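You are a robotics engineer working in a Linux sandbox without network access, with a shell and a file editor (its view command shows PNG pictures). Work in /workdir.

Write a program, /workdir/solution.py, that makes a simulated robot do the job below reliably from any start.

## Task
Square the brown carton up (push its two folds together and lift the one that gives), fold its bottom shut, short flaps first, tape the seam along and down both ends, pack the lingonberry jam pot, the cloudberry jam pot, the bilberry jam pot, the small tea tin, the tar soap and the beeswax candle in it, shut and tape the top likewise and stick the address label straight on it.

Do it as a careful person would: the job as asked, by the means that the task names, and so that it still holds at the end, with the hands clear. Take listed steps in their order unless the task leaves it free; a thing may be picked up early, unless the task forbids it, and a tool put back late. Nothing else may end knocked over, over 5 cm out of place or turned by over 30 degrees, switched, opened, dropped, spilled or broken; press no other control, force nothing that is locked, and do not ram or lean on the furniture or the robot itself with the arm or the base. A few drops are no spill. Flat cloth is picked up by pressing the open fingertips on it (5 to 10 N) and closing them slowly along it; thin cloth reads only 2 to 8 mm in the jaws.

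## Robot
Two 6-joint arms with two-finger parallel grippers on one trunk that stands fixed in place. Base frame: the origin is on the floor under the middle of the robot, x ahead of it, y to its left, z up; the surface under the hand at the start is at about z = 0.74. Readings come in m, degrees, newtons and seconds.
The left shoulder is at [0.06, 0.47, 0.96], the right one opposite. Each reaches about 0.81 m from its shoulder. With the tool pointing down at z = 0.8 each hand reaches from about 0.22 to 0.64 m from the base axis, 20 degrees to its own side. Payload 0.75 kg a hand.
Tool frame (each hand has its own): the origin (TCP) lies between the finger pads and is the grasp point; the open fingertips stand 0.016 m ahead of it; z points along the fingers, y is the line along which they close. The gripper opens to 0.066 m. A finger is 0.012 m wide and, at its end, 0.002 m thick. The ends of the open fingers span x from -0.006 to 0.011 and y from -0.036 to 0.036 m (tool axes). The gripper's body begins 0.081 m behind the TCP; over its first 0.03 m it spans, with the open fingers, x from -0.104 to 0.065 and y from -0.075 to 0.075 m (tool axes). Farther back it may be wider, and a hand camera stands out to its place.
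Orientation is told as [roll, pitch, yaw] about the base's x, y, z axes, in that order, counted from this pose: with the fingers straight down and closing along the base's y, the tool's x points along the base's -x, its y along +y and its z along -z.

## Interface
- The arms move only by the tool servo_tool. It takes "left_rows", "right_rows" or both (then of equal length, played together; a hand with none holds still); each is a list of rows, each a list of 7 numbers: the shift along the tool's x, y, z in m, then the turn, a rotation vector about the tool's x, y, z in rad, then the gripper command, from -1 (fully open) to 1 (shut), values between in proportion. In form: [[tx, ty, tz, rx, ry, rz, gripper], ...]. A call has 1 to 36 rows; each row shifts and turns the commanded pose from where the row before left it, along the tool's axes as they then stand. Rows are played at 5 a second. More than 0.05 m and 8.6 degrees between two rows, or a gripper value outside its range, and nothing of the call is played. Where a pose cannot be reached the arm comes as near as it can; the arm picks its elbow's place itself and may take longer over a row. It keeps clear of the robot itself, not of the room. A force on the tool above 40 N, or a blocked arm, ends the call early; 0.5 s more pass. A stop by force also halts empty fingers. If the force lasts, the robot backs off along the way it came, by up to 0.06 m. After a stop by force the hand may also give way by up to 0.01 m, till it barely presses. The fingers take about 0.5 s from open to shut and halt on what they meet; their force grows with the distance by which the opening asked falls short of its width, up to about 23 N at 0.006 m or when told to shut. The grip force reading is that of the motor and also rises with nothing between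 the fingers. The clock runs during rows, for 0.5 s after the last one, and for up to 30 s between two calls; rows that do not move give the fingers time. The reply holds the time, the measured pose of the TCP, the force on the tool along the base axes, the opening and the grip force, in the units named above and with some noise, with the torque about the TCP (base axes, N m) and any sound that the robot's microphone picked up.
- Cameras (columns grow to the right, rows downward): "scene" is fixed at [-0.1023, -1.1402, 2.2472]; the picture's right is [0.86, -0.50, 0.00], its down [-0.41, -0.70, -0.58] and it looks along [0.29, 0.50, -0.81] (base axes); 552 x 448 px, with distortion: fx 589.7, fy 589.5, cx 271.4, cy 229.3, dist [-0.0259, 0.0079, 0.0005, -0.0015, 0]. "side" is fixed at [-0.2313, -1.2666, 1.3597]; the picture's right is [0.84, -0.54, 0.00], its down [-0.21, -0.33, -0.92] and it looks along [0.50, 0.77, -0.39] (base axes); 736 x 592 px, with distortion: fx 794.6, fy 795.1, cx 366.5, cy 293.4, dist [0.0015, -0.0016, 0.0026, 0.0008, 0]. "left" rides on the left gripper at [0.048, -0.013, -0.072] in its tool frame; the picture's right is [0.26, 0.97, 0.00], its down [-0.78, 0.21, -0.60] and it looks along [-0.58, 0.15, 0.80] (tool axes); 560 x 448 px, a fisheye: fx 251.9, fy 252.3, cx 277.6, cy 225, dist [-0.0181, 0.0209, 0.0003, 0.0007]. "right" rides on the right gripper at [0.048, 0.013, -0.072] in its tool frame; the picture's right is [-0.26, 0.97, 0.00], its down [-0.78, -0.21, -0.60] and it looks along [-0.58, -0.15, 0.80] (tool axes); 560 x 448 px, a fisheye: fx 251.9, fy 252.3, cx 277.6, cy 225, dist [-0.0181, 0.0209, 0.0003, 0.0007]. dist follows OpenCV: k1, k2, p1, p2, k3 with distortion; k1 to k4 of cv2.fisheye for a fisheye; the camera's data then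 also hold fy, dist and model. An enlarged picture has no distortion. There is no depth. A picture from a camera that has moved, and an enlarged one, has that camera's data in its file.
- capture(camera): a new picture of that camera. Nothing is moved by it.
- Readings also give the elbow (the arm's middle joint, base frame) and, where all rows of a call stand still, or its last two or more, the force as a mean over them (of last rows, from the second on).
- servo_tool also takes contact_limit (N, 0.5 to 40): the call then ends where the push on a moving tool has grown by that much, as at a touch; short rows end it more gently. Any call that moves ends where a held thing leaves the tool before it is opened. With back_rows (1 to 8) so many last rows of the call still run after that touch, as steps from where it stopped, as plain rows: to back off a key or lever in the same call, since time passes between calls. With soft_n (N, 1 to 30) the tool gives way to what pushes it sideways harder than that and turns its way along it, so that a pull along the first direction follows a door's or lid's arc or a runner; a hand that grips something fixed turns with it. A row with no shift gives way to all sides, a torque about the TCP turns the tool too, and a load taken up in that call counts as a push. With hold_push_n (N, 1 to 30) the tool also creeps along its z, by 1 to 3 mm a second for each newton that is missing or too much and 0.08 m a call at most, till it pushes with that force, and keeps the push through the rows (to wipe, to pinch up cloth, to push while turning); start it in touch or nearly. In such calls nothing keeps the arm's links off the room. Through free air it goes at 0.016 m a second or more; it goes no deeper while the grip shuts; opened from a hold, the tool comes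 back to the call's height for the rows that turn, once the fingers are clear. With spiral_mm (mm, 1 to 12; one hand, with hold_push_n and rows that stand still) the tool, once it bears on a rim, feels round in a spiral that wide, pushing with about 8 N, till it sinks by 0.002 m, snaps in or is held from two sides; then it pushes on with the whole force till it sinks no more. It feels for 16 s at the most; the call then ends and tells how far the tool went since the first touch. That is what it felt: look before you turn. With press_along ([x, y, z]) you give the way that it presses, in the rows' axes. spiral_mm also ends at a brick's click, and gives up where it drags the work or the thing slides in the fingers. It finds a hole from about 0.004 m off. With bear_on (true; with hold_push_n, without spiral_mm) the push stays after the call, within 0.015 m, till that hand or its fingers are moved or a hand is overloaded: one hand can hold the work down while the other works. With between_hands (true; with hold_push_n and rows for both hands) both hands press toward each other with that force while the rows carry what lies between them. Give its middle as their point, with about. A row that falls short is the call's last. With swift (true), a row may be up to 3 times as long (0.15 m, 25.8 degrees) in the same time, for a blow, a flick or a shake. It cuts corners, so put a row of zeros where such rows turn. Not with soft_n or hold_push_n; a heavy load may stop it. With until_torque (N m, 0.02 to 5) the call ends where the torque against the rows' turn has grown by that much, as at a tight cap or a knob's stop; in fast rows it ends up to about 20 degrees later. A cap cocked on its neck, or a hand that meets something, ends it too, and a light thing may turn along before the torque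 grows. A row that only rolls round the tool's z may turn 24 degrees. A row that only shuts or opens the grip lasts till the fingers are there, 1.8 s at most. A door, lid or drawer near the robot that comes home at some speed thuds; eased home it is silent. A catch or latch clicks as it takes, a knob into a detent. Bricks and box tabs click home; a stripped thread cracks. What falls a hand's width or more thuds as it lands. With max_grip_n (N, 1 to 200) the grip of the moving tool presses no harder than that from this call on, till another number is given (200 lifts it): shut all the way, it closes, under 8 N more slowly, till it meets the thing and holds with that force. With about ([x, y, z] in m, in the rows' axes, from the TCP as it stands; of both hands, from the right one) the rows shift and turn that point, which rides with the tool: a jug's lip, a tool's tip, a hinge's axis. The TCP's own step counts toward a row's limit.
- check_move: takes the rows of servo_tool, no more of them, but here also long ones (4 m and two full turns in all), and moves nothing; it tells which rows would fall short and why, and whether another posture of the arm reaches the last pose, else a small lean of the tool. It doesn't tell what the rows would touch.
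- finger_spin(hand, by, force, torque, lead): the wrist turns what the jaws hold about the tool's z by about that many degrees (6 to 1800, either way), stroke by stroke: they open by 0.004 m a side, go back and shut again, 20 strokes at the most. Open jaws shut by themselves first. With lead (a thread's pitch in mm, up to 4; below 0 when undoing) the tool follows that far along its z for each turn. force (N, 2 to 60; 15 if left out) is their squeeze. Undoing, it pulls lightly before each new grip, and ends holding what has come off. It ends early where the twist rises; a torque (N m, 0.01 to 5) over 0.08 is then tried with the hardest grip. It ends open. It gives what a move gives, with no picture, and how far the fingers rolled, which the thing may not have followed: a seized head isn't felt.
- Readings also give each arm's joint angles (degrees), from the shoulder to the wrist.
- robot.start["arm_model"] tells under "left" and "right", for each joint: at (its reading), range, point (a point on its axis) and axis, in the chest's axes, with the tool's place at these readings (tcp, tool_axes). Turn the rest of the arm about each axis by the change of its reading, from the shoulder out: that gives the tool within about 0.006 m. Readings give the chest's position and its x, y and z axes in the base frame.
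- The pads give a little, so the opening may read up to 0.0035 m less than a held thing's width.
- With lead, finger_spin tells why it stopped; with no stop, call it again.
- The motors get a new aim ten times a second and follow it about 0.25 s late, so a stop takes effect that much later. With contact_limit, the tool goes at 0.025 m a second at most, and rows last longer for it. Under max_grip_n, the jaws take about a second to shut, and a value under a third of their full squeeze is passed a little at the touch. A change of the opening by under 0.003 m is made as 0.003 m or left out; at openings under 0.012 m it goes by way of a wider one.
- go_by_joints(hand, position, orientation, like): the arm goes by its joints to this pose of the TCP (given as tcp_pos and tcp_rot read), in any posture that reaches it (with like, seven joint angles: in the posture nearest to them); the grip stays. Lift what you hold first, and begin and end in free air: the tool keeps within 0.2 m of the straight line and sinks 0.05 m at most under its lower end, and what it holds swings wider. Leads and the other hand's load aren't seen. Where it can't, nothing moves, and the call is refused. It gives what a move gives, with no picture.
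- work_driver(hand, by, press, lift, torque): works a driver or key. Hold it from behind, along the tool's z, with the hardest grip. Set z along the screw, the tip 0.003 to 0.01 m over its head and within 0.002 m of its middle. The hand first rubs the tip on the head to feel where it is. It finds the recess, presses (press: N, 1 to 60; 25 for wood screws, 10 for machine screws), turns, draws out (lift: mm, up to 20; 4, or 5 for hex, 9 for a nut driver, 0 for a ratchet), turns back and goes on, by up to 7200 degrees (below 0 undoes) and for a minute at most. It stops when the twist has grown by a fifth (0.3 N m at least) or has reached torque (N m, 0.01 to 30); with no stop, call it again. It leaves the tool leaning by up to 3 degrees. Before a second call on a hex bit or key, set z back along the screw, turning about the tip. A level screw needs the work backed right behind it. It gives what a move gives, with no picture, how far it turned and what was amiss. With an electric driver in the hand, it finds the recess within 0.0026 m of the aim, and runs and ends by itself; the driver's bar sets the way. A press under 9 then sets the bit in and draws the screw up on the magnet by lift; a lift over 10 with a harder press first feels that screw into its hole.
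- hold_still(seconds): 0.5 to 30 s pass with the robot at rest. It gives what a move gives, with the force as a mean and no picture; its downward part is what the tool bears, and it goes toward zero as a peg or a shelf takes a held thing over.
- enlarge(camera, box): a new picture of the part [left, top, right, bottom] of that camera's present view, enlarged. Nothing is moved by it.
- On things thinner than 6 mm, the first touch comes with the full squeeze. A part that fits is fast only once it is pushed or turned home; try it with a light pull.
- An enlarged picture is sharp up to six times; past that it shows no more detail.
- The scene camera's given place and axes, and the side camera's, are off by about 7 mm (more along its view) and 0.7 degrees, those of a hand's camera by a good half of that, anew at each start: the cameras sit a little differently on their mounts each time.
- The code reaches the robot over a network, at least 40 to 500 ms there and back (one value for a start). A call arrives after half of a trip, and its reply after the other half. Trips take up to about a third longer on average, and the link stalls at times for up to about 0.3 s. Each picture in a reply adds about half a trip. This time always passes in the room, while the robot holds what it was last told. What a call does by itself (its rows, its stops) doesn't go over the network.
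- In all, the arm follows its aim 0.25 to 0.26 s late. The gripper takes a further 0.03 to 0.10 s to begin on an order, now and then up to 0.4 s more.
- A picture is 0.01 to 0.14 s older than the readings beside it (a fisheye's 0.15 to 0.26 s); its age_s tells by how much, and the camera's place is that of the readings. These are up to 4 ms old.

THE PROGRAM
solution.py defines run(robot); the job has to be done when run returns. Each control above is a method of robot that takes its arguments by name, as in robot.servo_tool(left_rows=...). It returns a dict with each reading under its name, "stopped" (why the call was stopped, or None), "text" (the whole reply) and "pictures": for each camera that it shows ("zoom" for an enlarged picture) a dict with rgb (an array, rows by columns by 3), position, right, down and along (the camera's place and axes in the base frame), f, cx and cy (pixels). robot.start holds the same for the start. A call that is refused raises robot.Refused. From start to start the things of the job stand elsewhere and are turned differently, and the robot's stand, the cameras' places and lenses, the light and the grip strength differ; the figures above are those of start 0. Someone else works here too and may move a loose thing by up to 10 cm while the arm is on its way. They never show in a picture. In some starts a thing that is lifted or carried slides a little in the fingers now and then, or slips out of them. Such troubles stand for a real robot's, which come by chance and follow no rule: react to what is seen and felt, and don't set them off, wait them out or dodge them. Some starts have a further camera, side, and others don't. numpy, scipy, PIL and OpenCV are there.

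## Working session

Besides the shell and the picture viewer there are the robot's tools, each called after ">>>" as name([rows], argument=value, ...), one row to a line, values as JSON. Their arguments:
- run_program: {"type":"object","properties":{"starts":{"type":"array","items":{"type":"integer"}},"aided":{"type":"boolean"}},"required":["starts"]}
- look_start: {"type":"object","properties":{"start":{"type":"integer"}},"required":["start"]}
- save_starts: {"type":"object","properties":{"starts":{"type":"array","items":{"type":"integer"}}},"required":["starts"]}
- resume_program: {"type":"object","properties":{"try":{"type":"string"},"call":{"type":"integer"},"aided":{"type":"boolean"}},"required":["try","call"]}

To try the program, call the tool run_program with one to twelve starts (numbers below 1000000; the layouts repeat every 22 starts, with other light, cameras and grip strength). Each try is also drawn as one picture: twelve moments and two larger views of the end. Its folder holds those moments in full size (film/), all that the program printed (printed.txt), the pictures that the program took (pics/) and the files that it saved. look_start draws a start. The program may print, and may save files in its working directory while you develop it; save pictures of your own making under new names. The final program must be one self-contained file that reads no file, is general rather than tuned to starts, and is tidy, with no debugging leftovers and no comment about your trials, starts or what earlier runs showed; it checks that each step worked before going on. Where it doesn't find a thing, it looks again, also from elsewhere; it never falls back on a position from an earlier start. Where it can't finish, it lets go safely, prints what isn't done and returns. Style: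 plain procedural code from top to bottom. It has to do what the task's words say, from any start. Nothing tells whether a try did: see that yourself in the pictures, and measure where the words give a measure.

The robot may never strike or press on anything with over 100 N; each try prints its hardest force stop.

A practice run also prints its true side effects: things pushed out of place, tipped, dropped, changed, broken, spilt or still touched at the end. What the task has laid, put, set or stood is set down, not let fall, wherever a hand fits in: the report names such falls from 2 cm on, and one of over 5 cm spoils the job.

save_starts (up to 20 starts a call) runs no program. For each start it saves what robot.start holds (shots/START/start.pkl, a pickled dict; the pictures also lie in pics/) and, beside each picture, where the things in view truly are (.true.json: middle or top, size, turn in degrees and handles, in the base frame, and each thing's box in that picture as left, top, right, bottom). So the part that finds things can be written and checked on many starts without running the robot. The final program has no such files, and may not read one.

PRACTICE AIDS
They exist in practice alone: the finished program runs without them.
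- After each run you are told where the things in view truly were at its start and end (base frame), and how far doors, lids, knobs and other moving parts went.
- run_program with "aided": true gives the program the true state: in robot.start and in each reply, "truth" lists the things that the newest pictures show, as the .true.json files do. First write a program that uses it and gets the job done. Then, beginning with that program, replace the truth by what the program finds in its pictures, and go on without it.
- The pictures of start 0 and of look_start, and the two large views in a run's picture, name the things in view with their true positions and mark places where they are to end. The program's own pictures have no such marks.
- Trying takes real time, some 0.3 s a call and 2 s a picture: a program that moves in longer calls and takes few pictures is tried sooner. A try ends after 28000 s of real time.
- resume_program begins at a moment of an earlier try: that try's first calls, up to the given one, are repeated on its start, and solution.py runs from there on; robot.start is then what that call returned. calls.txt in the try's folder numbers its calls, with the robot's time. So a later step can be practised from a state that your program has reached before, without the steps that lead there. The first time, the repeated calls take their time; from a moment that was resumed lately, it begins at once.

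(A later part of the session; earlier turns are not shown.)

View /workdir/v/a.png

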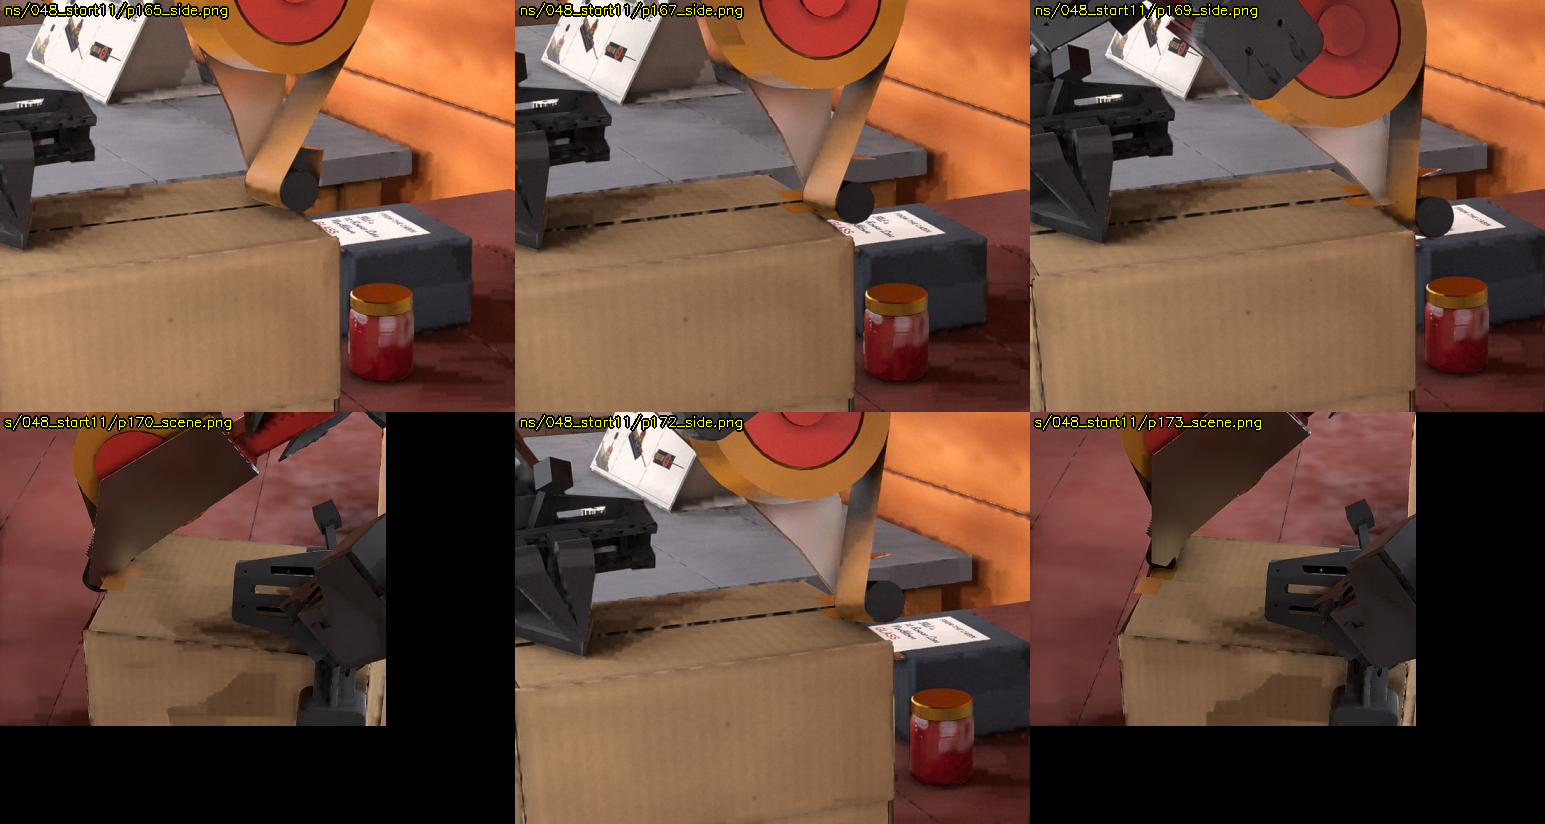

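```bash
cd /workdir; cat dev/lib.py
```

```text
import numpy as np, cv2, json, pickle, time
from scipy.spatial.transform import Rotation as Rot
TABLE=0.74
R0=np.diag([-1.,1.,-1.])
X,Y,Z=np.eye(3)
S={'n':0}
HANDS=('left','right')
def vec(*a): return np.array(a,float)
def unit(v): v=np.asarray(v,float); return v/np.linalg.norm(v)
def turn(axis,deg): return Rot.from_rotvec(unit(axis)*np.radians(deg)).as_matrix()
def rot_of(rpy): return Rot.from_euler('xyz',rpy,degrees=True).as_matrix()@R0
def rpy_of(R): return Rot.from_matrix(R@R0).as_euler('xyz',degrees=True)
def rotvec(R): return Rot.from_matrix(R).as_rotvec()
def frame(z,y):
    z=unit(z); y=unit(y-(y@z)*z); return np.c_[np.cross(y,z),y,z]
def call(name,**kw):
    S['n']+=1
    r=getattr(ROBOT,name)(**kw)
    if 't' in r: S['r']={k:v for k,v in r.items() if k not in('pictures','text')}
    if r.get('truth'): S['T']={t['name'].replace('brown carton ',''):t for t in r['truth']}
    for c,p in r.get('pictures',{}).items():
        f=f"p{S['n']:03d}_{kw.get('camera')}"
        cv2.imwrite(f+'.png',p['rgb'][...,::-1]); json.dump({k:(v.tolist() if hasattr(v,'tolist') else v) for k,v in p.items() if k!='rgb'},open(f+'.json','w'))
    if name!='servo_tool': dump()
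    return r
def dump():
    with open('state.pk','ab') as f: pickle.dump(S,f)
def read(h): r=S['r']; return np.array(r[h+'_tcp_pos']),rot_of(r[h+'_tcp_rot'])
def begin(robot):
    global ROBOT
    ROBOT=robot
    if RESUME:
        S.update(pickle.loads(RESUME)); return
    S['r']={k:v for k,v in robot.start.items() if k not in('pictures','text')}
    S['cams']={k:{a:b for a,b in v.items() if a!='rgb'} for k,v in robot.start['pictures'].items()}
    if robot.start.get('truth'): S['T']={t['name'].replace('brown carton ',''):t for t in robot.start['truth']}
    for h in HANDS: S[h]=list(read(h))+[-1.]
def grip_for(gap): return float(np.clip(1-2*gap/0.066,-1,1))
def move(left=None,right=None,v=0.15,w=35,hold=1,quiet=False,**opt):
    """each hand: a list of (p,R,g) waypoints (None keeps the value)"""
    ways={h:([t] if isinstance(t,tuple) else t) for h,t in (('left',left),('right',right)) if t is not None}
    for h in ways: track(h,ways[h],verbose=False)
    m=max(len(t) for t in ways.values())
    cur={h:list(S[h]) for h in ways}; poses={h:[] for h in ways}
    for i in range(m):
        nxt={}; n=1
        for h,t in ways.items():
            wp=tuple(t[min(i,len(t)-1)])+(None,None)
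            nxt[h]=[cur[h][k] if wp[k] is None else wp[k] for k in range(3)]
            n=max(n,int(np.ceil(np.linalg.norm(nxt[h][0]-cur[h][0])/(v*0.2)-1e-6)),int(np.ceil(np.degrees(np.linalg.norm(rotvec(cur[h][1].T@nxt[h][1])))/(w*0.2)-1e-6)))
        for h in ways:
            a,b=cur[h],nxt[h]; rv=rotvec(a[1].T@b[1])
            poses[h]+=[[a[0]+(b[0]-a[0])*k/n,a[1]@Rot.from_rotvec(rv*k/n).as_matrix(),b[2]] for k in range(1,n+1)]
        cur=nxt
    for h in ways: poses[h]+=[poses[h][-1]]*hold
    N=len(poses[h])
    for i in range(0,N,36):
        kw={}
        for h in ways:
            rows=[]; a=S[h]
            for b in poses[h][i:i+36]:
                rows.append([float(x) for x in np.r_[a[1].T@(b[0]-a[0]),rotvec(a[1].T@b[1]),b[2]]]); a=b
            kw[h+'_rows']=rows
        r=call('servo_tool',**kw,**opt)
        for h in ways: S[h]=list(poses[h][i:i+36][-1])
        extra=[l for l in r['text'].split('\n') if not l.startswith(('t:','left_','right_','chest','left joints allow','right joints allow','stops so far'))]
        if extra: print('  !!',extra)
        if r['stopped'] or 'out of reach' in r['text']:
            for h in ways: S[h][:2]=read(h)
            dump()
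            if 'out of reach' in r['text'] and 'short by 0.00' not in r['text']:
                for h in ways: show(h)
                raise SystemExit
            break
        dump()
    if not quiet:
        for h in ways: show(h)
    return r
def show(h):
    r=S['r']; p,R=read(h)
    print(f"[{S['n']}] {h[0]} p",p.round(3),'e',((p-S[h][0])*1000).round().astype(int),np.degrees(rotvec(R@S[h][1].T)).round(1),'F',np.round(r.get(h+'_mean force',r[h+'_force'])).astype(int),'gap',r[h+'_finger_gap'],'j',np.delete(np.round(r[h+'_joint angles']).astype(int),2))
def snap(P,size=0.35,cams=('side','scene')):
    for c in cams:
        p=S['cams'][c]; d=np.asarray(P)-p['position']; z=d@p['along']
        u=p['cx']+p['f']*(d@p['right'])/z; v=p['cy']+p['f']*(d@p['down'])/z; k=p['f']*size/z/2
        W,H=(736,592) if c=='side' else (552,448)
        call('enlarge',camera=c,box=[int(max(0,u-k*1.2)),int(max(0,v-k)),int(min(W,u+k*1.2)),int(min(H,v+k))])
def angles():
    print('   ',{k:t['now'] for k,t in S['T'].items() if 'now' in t},{k:(t.get('centre',t.get('top')),t['yaw'],t.get('tilt')) for k,t in S['T'].items() if k in('brown carton','inside','red tape gun')})

def look_from(h,C,P,up):
    """tool pose with the camera at C looking at P; up = world direction of tool +x roughly"""
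    a=vec(-0.58,0.15 if h=='left' else -0.15,0.80); o=vec(0.048,-0.013 if h=='left' else 0.013,-0.072)
    A=frame(a,np.cross(a,X)); d=unit(P-C); B=frame(d,np.cross(d,up)); R=B@A.T
    return C-R@o,R

def shoulder(h): return vec(0.06,0.47 if h=='left' else -0.47,0.96)
def forearm(h,w):
    d=w-shoulder(h); n=np.linalg.norm(d); az=np.arctan2(d[1],d[0])
    el=np.arctan2(d[2],np.hypot(d[0],d[1])); m=min(n,0.6057)
    a=np.arccos((0.3058**2+m*m-0.09)/(2*0.3058*m)); b=np.arccos((0.09+m*m-0.3058**2)/(0.6*m))
    j2=90-np.degrees(el+a)-11.2; pitch=np.degrees(b-el)
    return n,[np.degrees(az),j2,pitch+90-j2],turn(Z,np.degrees(az))@turn(Y,pitch)
TOOL=np.c_[Z,Y,X]*vec(1,1,1)
def ikf(h,p,R):
    n,j,F=forearm(h,p-0.1997*R[:,2]); M=F.T@R
    j6=np.degrees(np.arccos(np.clip(M[0,2],-1,1))); j5=np.degrees(np.arctan2(M[1,2],-M[2,2]))
    N=(turn(X,j5)@turn(Y,j6)).T@M; j7=np.degrees(np.arctan2(N[2,1],N[1,1]))
    return n,np.r_[j,j5,j6,j7]
def ik(h,p,R):
    n,j=ikf(h,p,R); return float(round(n,3)),np.round(j).astype(int).tolist()
def swing_ways(h,p,R,g=None,flip=False,start=None,q0=None,n=10):
    p0,R_0=start or S[h][:2]
    q0=joints_near(h,p0,R_0,joints_now(h) if q0 is None else q0)[1][3:]; q1=ikf(h,p,R)[1][3:]
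    if flip: q1=vec(q1[0]-180*np.sign(q1[0]),-q1[1],q1[2]-180*np.sign(q1[2]))
    w0,w1=p0-0.1997*R_0[:,2],p-0.1997*R[:,2]; out=[]
    for k in range(1,n+1):
        w=w0+(w1-w0)*k/n; q=q0+(q1-q0)*k/n
        Rk=forearm(h,w)[2]@turn(X,q[0])@turn(Y,q[1])@turn(X,q[2])@np.c_[-Z,Y,X]
        out.append((w+0.1997*Rk[:,2],Rk,g))
    assert np.allclose(out[-1][1],R,atol=1e-6)
    return out
def swing(h,p,R,g=None,flip=False,v=0.2,w=40,**k): return move(**{h:swing_ways(h,p,R,g,flip)},v=v,w=w,**k)
def go(h,p=None,R=None,g=None,**kw): return move(**{h:(p,R,g)},**kw)
def fix(h,p,n=1):
    for _ in range(n): go(h,S[h][0]+(p-read(h)[0]),quiet=True)
    show(h)
def down(yaw=0,tilt=0,toward=0):
    return turn(turn(Z,toward)@Y,-tilt)@turn(Z,yaw)@R0
def pickplace(h,a,b,R,z=0.785,gap=0.066):
    a=vec(a[0],a[1],z); b=vec(b[0],b[1],z+0.002)
    go(h,a+0.08*Z,R,-1.,v=0.2,quiet=True); go(h,a+0.04*Z,quiet=True); e=a+0.04*Z-read(h)[0]; go(h,a+e,v=0.08)
    go(h,g=1.,hold=4,max_grip_n=12)
    move(**{h:[(a+0.1*Z,),(b+0.1*Z,),(b+0.02*Z,)]},v=0.15,quiet=True); e=b+0.02*Z-read(h)[0]; go(h,b+e,v=0.05)
    go(h,g=-1.,hold=3,max_grip_n=200,quiet=True); go(h,b+0.1*Z,quiet=True)
def carton():
    t=S['T']['brown carton']; Rz=turn(Z,t['yaw']); return vec(*t['centre'][:2],TABLE),Rz[:,0],Rz[:,1]

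def ang(P=(0.42,-0.19,0.85),size=0.5,cams=('side',)):
    snap(vec(*P),size,cams); T=S['T']; b=T.get('brown carton',{})
    print('  @%d t%.0f'%(S['n'],S['r']['t']),' '.join(''.join(w[0] for w in k.split()[:2]).replace('bw','K').replace('lw','L').replace('rw','R')+'=%.0f'%t['now'] for k,t in sorted(T.items()) if 'now' in t),b.get('centre'),b.get('yaw'),b.get('tilt'))

def joints_near(h,p,R,q):
    n,j=ikf(h,p,R); best=None
    for c in (j[3:],np.array([j[3]+180,-j[4],j[5]+180])):
        c=c.copy(); c[[0,2]]=q[[3,5]]+(c[[0,2]]-q[[3,5]]+180)%360-180
        if best is None or np.abs(c-q[3:]).sum()<np.abs(best-q[3:]).sum(): best=c
    return n,np.r_[j[:3],best]
def joints_now(h):
    q=np.delete(np.array(S['r'][h+'_joint angles'],float),2)
    return q*(vec(-1,1,1,-1,1,-1) if h=='left' else 1)
def track(h,ways,q=None,start=None,verbose=True):
    q=joints_now(h) if q is None else q; a=start or S[h][:2]; out=[]; Q=[]; N=[]
    for w in ways:
        w=tuple(w)+(None,); b=[a[0] if w[0] is None else w[0],a[1] if w[1] is None else w[1]]; rv=rotvec(a[1].T@b[1])
        for k in range(1,13):
            n,q=joints_near(h,a[0]+(b[0]-a[0])*k/12,a[1]@Rot.from_rotvec(rv*k/12).as_matrix(),q); Q.append(q); N.append(n)
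        a=b
    Q=np.array(Q)
    if verbose: print('   track',h,'reach %.3f..%.3f'%(min(N),max(N)),'min',Q.min(0).astype(int),'max',Q.max(0).astype(int),'end',q.astype(int),'|j6|min',int(np.abs(Q[:,4]).min()))
    bad=max(N)>0.602 or np.abs(Q[:,[3,5]]).max()>175 or Q[:,1].max()>70 or Q[:,4].max()>126 or Q[:,4].min()<-105 or Q[:,2].max()>165
    if bad:
        print('   BAD track',h,'reach %.3f..%.3f'%(min(N),max(N)),'min',Q.min(0).astype(int),'max',Q.max(0).astype(int)); raise SystemExit
    return q,a

GP=vec(-0.054,-0.0175,-0.008); GR0=down(0,12,0); GR=down(0,30,0); ROLLER=vec(0.1415,-0.0505,0.)
def gunpose(c,t,lean,g=1.):
    a=np.radians(lean); gx=-Z*np.cos(a)-t*np.sin(a); gy=-t*np.cos(a)+Z*np.sin(a); G=np.c_[gx,gy,np.cross(gx,gy)]
    return c+G@(GP-ROLLER),G@GR,g
def gun():
    t=S['T'].get('red tape gun'); p,R=read('right'); G=R@GR.T
    print('   gun',t and (((np.array(t['centre'])-(p-G@GP))*1000).round(),t['yaw'],t['tilt']),'roller',(p+G@(ROLLER-GP)).round(3),[k for k in S['T'] if 'tape' in k and 'gun' not in k])
```

```bash
cd /workdir; cat dev/flaps.py; echo ------; cat dev/e.py; echo -----; cat dev/build.py; ls dev runs
```

```text
def azim(v): return float(np.degrees(np.arctan2(v[1],v[0])))
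def aim(az,pitch,roll):
    """roll 0: fisheye down, +90: fisheye to the right of the pointing direction, 180: fisheye up"""
    return down(az,90-pitch,az)@turn(Z,-roll)
def flap_point(H,n,a,r):
    t=np.radians(a); return H+r*(np.cos(t)*Z+np.sin(t)*n)+0.002*np.sin(t)*(np.sin(t)*Z-np.cos(t)*n)
LOWER=vec(0.002,0.036,0.016); UPPER=vec(0.002,-0.035,0.016); UNDER=vec(-0.004,0,0.016)
def edge_pose(H,n,a,lift=0.,over=0.022,yaw=0,side=1,pitch=None,lean=0):
    """the outer face of the lower finger lies on the flap's free edge"""
    pitch=np.interp(a,[50,70,90],[12,26,38]) if pitch is None else pitch
    s=np.radians(21-pitch); d=turn(Z,yaw)@n; R=turn(n,lean)@aim(azim(d),pitch,90*side)
    tip=flap_point(H,n,a,0.075)+over*(np.cos(s)*d+np.sin(s)*Z)+lift*Z
    return tip-R@(LOWER*vec(1,side,1)),R,-1.
def far_pose(H,n,a,lift=0.):
    pitch=np.interp(a,[60,105],[36,64]); s=np.radians(13); R=aim(azim(-n),pitch,90)
    tip=flap_point(H,n,a,np.interp(a,[25,55],[0.075,0.058]))-np.interp(a,[15,50],[0.018,0.])*(np.cos(s)*n+np.sin(s)*Z)+lift*Z
    return tip-R@LOWER,R,-1.
def hold_pose(H,n,a,lift=0.):
    """H,n: far flap; the upper fingertip is on it"""
    R=turn(-n,16)@aim(azim(-n),np.interp(a-lift*1000,[35,60,90],[45,50,60]),90)
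    return flap_point(H,n,a,0.048)+lift*Z-R@UPPER,R,-1.
def jump(h,p,R,flip=False):
    q=ikf(h,p,R)[1]
    if flip: q[3:]=q[3]-180*np.sign(q[3]),-q[4],q[5]-180*np.sign(q[5])
    like=np.insert(q*(vec(-1,1,1,-1,1,-1) if h=='left' else 1),2,0)
    S[h][:2]=p,R
    r=call('go_by_joints',hand=h,position=[float(x) for x in p],orientation=[float(x) for x in rpy_of(R)],like=[float(x) for x in like]); show(h)
def boxpose(*dry):
    if dry and 'DRY' in globals(): return dry
    T=S['T']; t=T['brown carton']; e=turn(Z,t['yaw'])@X; e=e*np.sign(e[0]); f=np.cross(Z,e)
    c=(vec(*t['centre'])+vec(*T['back wall']['centre']))/2 if 'back wall' in T else vec(*t['centre'])+0.0765*f
    return vec(c[0],c[1],TABLE),e,f
def long_pose(H,n,a,lift=0.,yaw=0,over=None):
    d=turn(Z,yaw)@n; pitch=np.interp(a,[55,90],[10,26]); s=np.radians(20-pitch); R=aim(azim(d),pitch,180)
    over=np.interp(a,[40,60],[0.015,0.02]) if over is None else over
    tip=flap_point(H,n,a,0.075)+over/(d@n)*(np.cos(s)*d+np.sin(s)*Z)+lift*Z
    return tip-R@UNDER,R,1.
def both_pose(M,f,h,yaw=0,over=0.035):
    """left finger laid over both long flaps; M on the seam"""
    d=turn(Z,yaw)@-f; R=aim(azim(d),np.interp(h,[0,0.04],[25,21]),180); return M+over*d/(d@-f)+h*Z-R@UNDER,R,1.

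def near_pose(H,n,a,lift=0.): return edge_pose(H,n,a,lift,over=np.interp(a,[0,40],[0.035,0.048]),pitch=np.interp(a,[45,60,75],[12,30,44]),lean=np.interp(a,[30,70],[0,16]))
def tip_pose(H,n,a,lift=0.,yaw=0,r=0.05):
    R=aim(azim(n)+yaw,35,180); return flap_point(H,n,a,r)+lift*Z-R@UNDER,R,1.
def roller():
    p,R=read('right'); return p+R@GR.T@(ROLLER-GP)
class Tape:
    def __init__(s,c,e): s.c,s.e,s.f=c,e,np.cross(Z,e); s.B=np.c_[e,s.f,Z]; s.off=S.get('off',np.zeros(3))
    def to(s,a,b,l,free=(1,1,1),v=0.04,n=1,gain=0.8,y=0.):
        for k in range(n):
            go('right',*gunpose(s.c+s.B@(vec(a,y,b)+s.off),-s.e,l),v=v,w=20,quiet=True)
            at=s.B.T@(roller()-s.c); s.off=s.off-gain*(at-vec(a,y,b))*free; S['off']=s.off
        r=S['r']; print(f"[{S['n']}] want",a,b,l,'at',(at*1000).round(),'off',(s.off*1000).round(),'F',np.round(r['right_force']),'j',np.delete(np.round(r['right_joint angles']).astype(int),2))
        return at
def press(h,d,N,ways,**k):
    r=move(**{h:ways},hold_push_n=N,press_along=[float(x) for x in S[h][1].T@d],quiet=True,**k)
    print('   press err',((read(h)[0]-S[h][0])*1000).round(),'F',np.round(r[h+'_force']))
    return r
------
def run(robot):
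    begin(robot)
    c=vec(0.365,-0.0635,0.914); e=turn(Z,-4)@X; f=np.cross(Z,e); T=Tape(c,e)
    def look(a=0.08,cams=('side',)): snap(c+a*e,0.25,cams); gun(); print('  at',(T.B.T@(roller()-c)*1000).round())
    T.to(0.095,0.025,30,(0,0,0)); T.to(0.09,0.012,30,(0,0,0)); look()
    press('right',-Z,15,[(None,)],hold=10); look()
    press('right',-Z,15,[(S['right'][0]-0.06*e,)],v=0.03); look(0.05,('side','scene'))
    go('right',S['right'][0]+0.05*Z); look(0.05,('side','scene'))
-----
import sys,pickle,glob
exp=sys.argv[1]; res=None
if len(sys.argv)>2:
    d=glob.glob(f'/workdir/runs/{sys.argv[2]}*')[0]; n=int(sys.argv[3])
    f=open(glob.glob(d+'/**/state.pk',recursive=True)[0],'rb')
    while True:
        try: S=pickle.load(f)
        except EOFError: break
        if S['n']==n: res=pickle.dumps(S)
    assert res; print(d)
open('/workdir/solution.py','w').write(f'RESUME={res!r}\n'+open('/workdir/dev/lib.py').read()+'\n'+open('/workdir/dev/flaps.py').read()+'\n'+open(exp).read())
dev:
build.py
carve.py
coll.py
dry.py
e.py
e_close.py
e_hold.py
e_overfold.py
e_short.py
e_stand.py
e_tip2.py
flaps.py
geo.py
last.sh
lib.py
mont.py
t1.py
t2.py
t3.py
t4.py
t5.py
tab.py
tab2.py

runs:
003_start0
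004_start0
005_start11
006_start11
007_start11
008_start11
009_start11
010_start11
011_start11
012_start11
013_start11
014_start11
015_start11
016_start11
017_start11
018_start11
019_start11
020_start11
021_start11
022_start11
023_start11
024_start11
025_start11
026_start11
027_start11
028_start11
029_start11
030_start11
031_start11
032_start11
033_start11
034_start11
035_start11
036_start11
037_start11
038_start11
039_start11
040_start11
041_start11
042_start11
043_start11
044_start11
045_start11
046_start11
047_start11
048_start11
```

```bash
cd /workdir; ls runs/048_start11; cat runs/048_start11/printed.txt | tail -40; cat dev/last.sh; cat dev/dry.py; cat dev/e_overfold.py; cat dev/e_stand.py; cat dev/e_hold.py; cat dev/e_close.py
```

```text
calls.txt
film
film.png
p165_side.json
p165_side.png
p167_side.json
p167_side.png
p169_side.json
p169_side.png
p170_scene.json
p170_scene.png
p172_side.json
p172_side.png
p173_scene.json
p173_scene.png
pics
printed.txt
solution.py
state.pk
[163] want 0.095 0.025 30 at [93.  1. 23.] off [ 4.  4. 20.] F [10.  9. -2.] j [42  3 94 49 34 90]
[164] want 0.09 0.012 30 at [94.  1. 18.] off [ 4.  4. 20.] F [10.  7.  1.] j [43  3 97 52 32 86]
   gun (array([ 2., -2., -4.]), -9.0, 84) roller [ 0.459 -0.069  0.932] []
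  at [94.  1. 18.]
  !! ['heard: rip']
   press err [  2.  -3. -33.] F [ 2. -0.  3.]
   gun (array([ 2., -6.,  0.]), -14.0, 81) roller [ 0.47  -0.069  0.916] []
  at [105.   1.   2.]
   press err [ 17.  -9. -84.] F [13.  6.  3.]
   gun (array([10., -5., 14.]), -11.0, 79) roller [ 0.438 -0.077  0.872] []
  at [ 74.  -8. -42.]
[171] r p [ 0.338 -0.055  1.082] e [   7   -6 -100] [-2.4 -2.7  0.3] F [ 3  2 -6] gap 0.026 j [ 50  -3 111  59  20  77]
   gun (array([ 8., -5., 12.]), -15.0, 77) roller [ 0.415 -0.075  0.9  ] []
  at [ 51.  -8. -14.]
#!/bin/bash
# montage of my pictures of the newest run: last.sh cols scale [pattern]
d=$(ls -d /workdir/runs/* | tail -1); python3 /workdir/dev/mont.py /workdir/v/a.png $1 $2 $(ls $d/p[0-9]*${3}*.png); echo $d
# dry run of solution.py with an ideal robot (no physics): catches code errors and joint limits
import sys,os,numpy as np,tempfile
sys.path.insert(0,'/workdir/dev'); import coll
src=open('/workdir/solution.py').read(); os.chdir(tempfile.mkdtemp()); G={'DRY':1}; exec(src,G); S=G['S']
class Robot:
    class Refused(Exception): pass
    def __init__(s):
        s.start=None
        if not G['RESUME']:
            import pickle; sys.path.insert(0,'/workdir/dev'); import geo
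            s.start=pickle.load(open(f'/workdir/shots/{sys.argv[1]}/start.pkl','rb')); s.start['truth']=list(geo.truth(sys.argv[1]).values())
    def reply(s): return dict(S['r'],text='t:',stopped=None,pictures={})
    def servo_tool(s,left_rows=None,right_rows=None,**k):
        r=s.reply()
        for h,rows in (('left',left_rows),('right',right_rows)):
            if rows:
                p,R=S[h][:2]; q=G['joints_now'](h); best=(9,)
                for w in rows:
                    assert np.linalg.norm(w[:3])<=0.0501 and np.degrees(np.linalg.norm(w[3:6]))<=8.61 and abs(w[6])<=1
                    p=p+R@w[:3]; R=R@G['Rot'].from_rotvec(w[3:6]).as_matrix(); q=G['joints_near'](h,p,R,q)[1]
                    if 'OBST' in S:
                        B=coll.box(*S['OBST']); best=min(best,min((round(coll.dist(X,b),3),k,n) for k,X in coll.cloud((p,R,w[6]),h).items() for n,b in B.items()))
                if best[0]<0.03: print('   near',S['n'],h,*best)
                r[h+'_tcp_pos']=p; r[h+'_tcp_rot']=G['rpy_of'](R); r[h+'_joint angles']=np.insert(q*(np.array([-1,1,1,-1,1,-1]) if h=='left' else 1),2,0)
        return r
    def go_by_joints(s,hand,position,orientation,like):
        r=s.reply(); r[hand+'_tcp_pos']=position; r[hand+'_tcp_rot']=orientation; r[hand+'_joint angles']=like; return r
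    def __getattr__(s,n): return lambda **k: s.reply()
if len(sys.argv)<3 and os.environ.get('V') is None:
    G['show']=lambda h:None; G['ang']=lambda *a,**k:None
try: G['run'](Robot()); print('dry ok',S['n'])
except SystemExit: print('dry ABORT at',S['n']); import traceback; print([f'{f.name}:{f.line[:90]}' for f in traceback.extract_tb(sys.exc_info()[2]) if f.line][1:]); print([(f.name,f.lineno) for f in traceback.extract_tb(sys.exc_info()[2])][1:])
def run(robot):
    begin(robot)
    O,ex,ey=carton(); az=np.degrees(np.arctan2(ex[1],ex[0]))
    def ang(pic=True):
        snap(O+0.07*Z,0.45,['side']); print(S['r']['t'],{k:t['now'] for k,t in S['T'].items() if 'now' in t and 'wall' in k},S['T']['brown carton'].get('centre'),S['T']['brown carton']['yaw'],S['T']['brown carton'].get('tilt'))
    B=O+0.105*ex+0.002*Z
    def vb(th,pre=0.,off=0*Z):
        t=np.radians(th); r=np.cos(t)*ex+np.sin(t)*Z
        C=B+(0.15-pre)*r+0.003*Z+0.001*ex
        R=down(az+180,-np.interp(th,[30,70,90,125,150],[0,15,38,38,25]),az+180)
        return C+0.009*R[:,0]+off,R,-1.
    for a in (35,90,120,150): print(ik('right',*vb(a)[:2]))
    move(right=[vb(32,0,0.04*ex+0.05*Z),vb(32,0,0.02*ex)],v=0.1)
    move(right=[vb(a,0.003) for a in range(35,86,5)],v=0.06); show('left'); ang()
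    move(right=[vb(90,0.010),vb(94,0.016)],v=0.06); show('left'); ang()
    go('left',S['left'][0]-0.15*ex+0.06*Z,v=0.1); ang()
    move(right=[vb(a,0.014) for a in range(95,121,5)],v=0.06); ang()
    move(right=[vb(a,0.010) for a in range(125,151,5)],v=0.06,hold=10); ang()
    move(right=[vb(a,0.002) for a in range(145,80,-10)]+[vb(85,0,0.02*Z+0.02*ex),vb(70,0,0.03*Z+0.05*ex)],v=0.06); ang()
def run(robot):
    begin(robot)
    O,ex,ey=carton()
    K=O+0.155*Z+0.008*ex
    R=frame(ey,-Z)
    p=K-0.052*ey
    c=vec(0.40,-0.17,TABLE)
    Rd=frame(-Z,-X); q=c+vec(0.077,0,0.175)
    p0=S['right'][0]
    w=[(p0+0.06*Z,)]+swing_ways('right',p-0.12*ey+0.07*Z,R,start=(p0+0.06*Z,S['right'][1]))+[(p-0.11*ey,R)]
    print([x[0].round(2).tolist() for x in w])
    track('right',w+[(p,),(p+0.1*Z,),(q+0.08*Z,Rd),(q,)])
    move(right=w,v=0.12); fix('right',p-0.11*ey)
    e=S['right'][0]-(p-0.11*ey)
    go('right',p+e,v=0.08)
    go('right',g=1.,hold=5); ang()
    move(right=[(p+0.1*Z,),(q+0.08*Z,Rd)],v=0.08,w=25); ang()
    go('right',q-0.004*Z,v=0.04); ang()
    go('right',g=-0.2,hold=4); go('right',q+0.12*Z); ang()
    print(S['T']['brown carton'],[ (k,t['pivot'],t['axis']) for k,t in S['T'].items() if 'pivot' in t])
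def run(robot):
    begin(robot)
    O,ex,ey=carton()
    K=O+0.155*Z+0.008*ex
    R=frame(ey,-Z)
    p=K-0.052*ey
    c=vec(0.385,-0.08,TABLE); e=turn(Z,-10)@X; f=np.cross(Z,e)
    q=c-0.077*f+0.175*Z; Rd=frame(-Z,f)
    p0=S['right'][0]
    w=[(p0+0.06*Z,)]+swing_ways('right',p-0.12*ey+0.07*Z,R,start=(p0+0.06*Z,S['right'][1]))+[(p-0.11*ey,R)]
    move(right=w,v=0.12,quiet=True); fix('right',p-0.11*ey)
    d=S['right'][0]-(p-0.11*ey)
    go('right',p+d,v=0.08,quiet=True)
    go('right',g=1.,hold=5,quiet=True)
    move(right=[(p+0.1*Z,),(q+0.09*Z-0.06*Y,frame(-Z,-ey)),(q+0.04*Z,Rd)],v=0.08,w=30,quiet=True)
    go('right',q-0.004*Z,v=0.04,quiet=True)
    go('right',g=-0.2,hold=4,quiet=True); go('right',q+0.125*Z); P=c+0.17*Z; ang(P)
    c,e,f=boxpose(c,e,f); print(c,e); o=0.012*f
    Hn=c-0.107*e+0.168*Z; Hf=c+0.107*e+0.168*Z; Hl=c+0.0765*f+0.172*Z; Hr=c-0.0765*f+0.172*Z
    def far(ws,**k): move(right=[far_pose(Hf+o,-e,*w) for w in ws],**k)
    go('right',S['right'][0]+0.03*Z,g=-1.,quiet=True)
    def lp(a,l): return long_pose(Hl+np.interp(a,[45,90],[0.075,0.03])*e,-f,a,l,yaw=np.interp(a,[45,90],[2,12]))
    p,R,g=lp(0,0.06)
    go('left',S['left'][0]+0.18*Z,None,1.,quiet=True)
    swing('left',p+0.08*f,R,quiet=True)
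    swing('right',*far_pose(Hf+o,-e,0,0.06),quiet=True)
    far([(0,0.015)],quiet=True)
    far([(a,-0.007) for a in (0,10,20,30,40,50,60,70,80,90,100)],v=0.04,quiet=True); ang(P)
    far([(80,0),(60,0.005),(55,0.06)],v=0.06,quiet=True)
    w=lambda a,l:near_pose(Hn+o,e,a,l)
    move(right=[w(0,0.05),w(0,0.015)],quiet=True)
    move(right=[w(a,-0.007) for a in (0,10,20,30,40,50,60,70)],v=0.04); ang(P)
    def hold(ws,**k): move(right=[hold_pose(Hf+o,-e,*w) for w in ws],**k)
    hold([(55,0.02),(55,0)],v=0.04); ang(P)
    hold([(70,-0.003),(80,-0.005),(90,-0.005)],v=0.04); ang(P,0.35)
    T=S['T']
    if 'DRY' not in globals() and min(t['now'] for k,t in T.items() if k in('left bottom flap','right bottom flap'))<85: return
    def left(ws,**k): move(left=[lp(*w) for w in ws],**k)
    left([(0,0.06),(0,0.015)],quiet=True)
    left([(a,-0.007) for a in (0,10,20,30,35)],v=0.03); ang(P,0.35,cams=('side','scene'))
    go('right',S['right'][0]+0.04*Z-0.008*f,v=0.05); ang(P,0.35)
    go('right',S['right'][0]+0.09*Z-0.025*f,v=0.1,quiet=True)
    go('right',S['right'][0]+0.03*Z-0.12*f,None,1.,v=0.15,quiet=True)
    left([(a,-0.007) for a in (40,50,60)],v=0.03); ang(P,0.35)
def run(robot):
    begin(robot)
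    c,e,f=boxpose(); P=c+0.17*Z; print(c,e)
    Hl=c+0.0765*f+0.172*Z; Hr=c-0.0765*f+0.172*Z
    def left(ws,**k): move(left=[tip_pose(Hl-0.06*e,-f,a,l,yaw=10) for a,l in ws],**k)
    left([(45,0.06),(45,0.012)],quiet=True)
    left([(a,-0.004) for a in (45,60,75,90)]+[(90,-0.012)],v=0.04); ang(P,0.35)
    def right(ws,**k): move(right=[long_pose(Hr+0.06*e,f,a,l,over=0.025) for a,l in ws],**k)
    swing('right',*long_pose(Hr+0.06*e,f,0,0.06,over=0.025),quiet=True)
    right([(0,0.015)],quiet=True)
    right([(a,-0.007) for a in (0,10,20,30,40,50,60,70,80,90)],v=0.04); ang(P,0.35)
    def both(hs,**k): move(left=[both_pose(c+0.172*Z-0.065*e,f,h,10,over=0.02) for h in hs],**k)
    left([(90,0.04)],quiet=True); both([0.04,0.015],quiet=True); both([-0.015],v=0.04); ang(P,0.35)
    go('right',S['right'][0]+0.06*Z,quiet=True); go('right',S['right'][0]-0.15*f+0.03*Z,None,-1.,quiet=True); ang(P,0.35,cams=('side','scene'))
    q=vec(0.505,-0.51,0.769); G=turn(Z,-11); p=q+G@GP; R=G@GR0
    swing('right',p+0.12*Z,R); go('right',p+0.04*Z,quiet=True); d=p+0.04*Z-read('right')[0]; go('right',p+d,v=0.08)
    go('right',g=1.,hold=5)
    go('right',p+0.1*Z,v=0.05,quiet=True); go('right',p+0.22*Z,G@GR,quiet=True); snap(q+0.2*Z,0.5); gun()
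```

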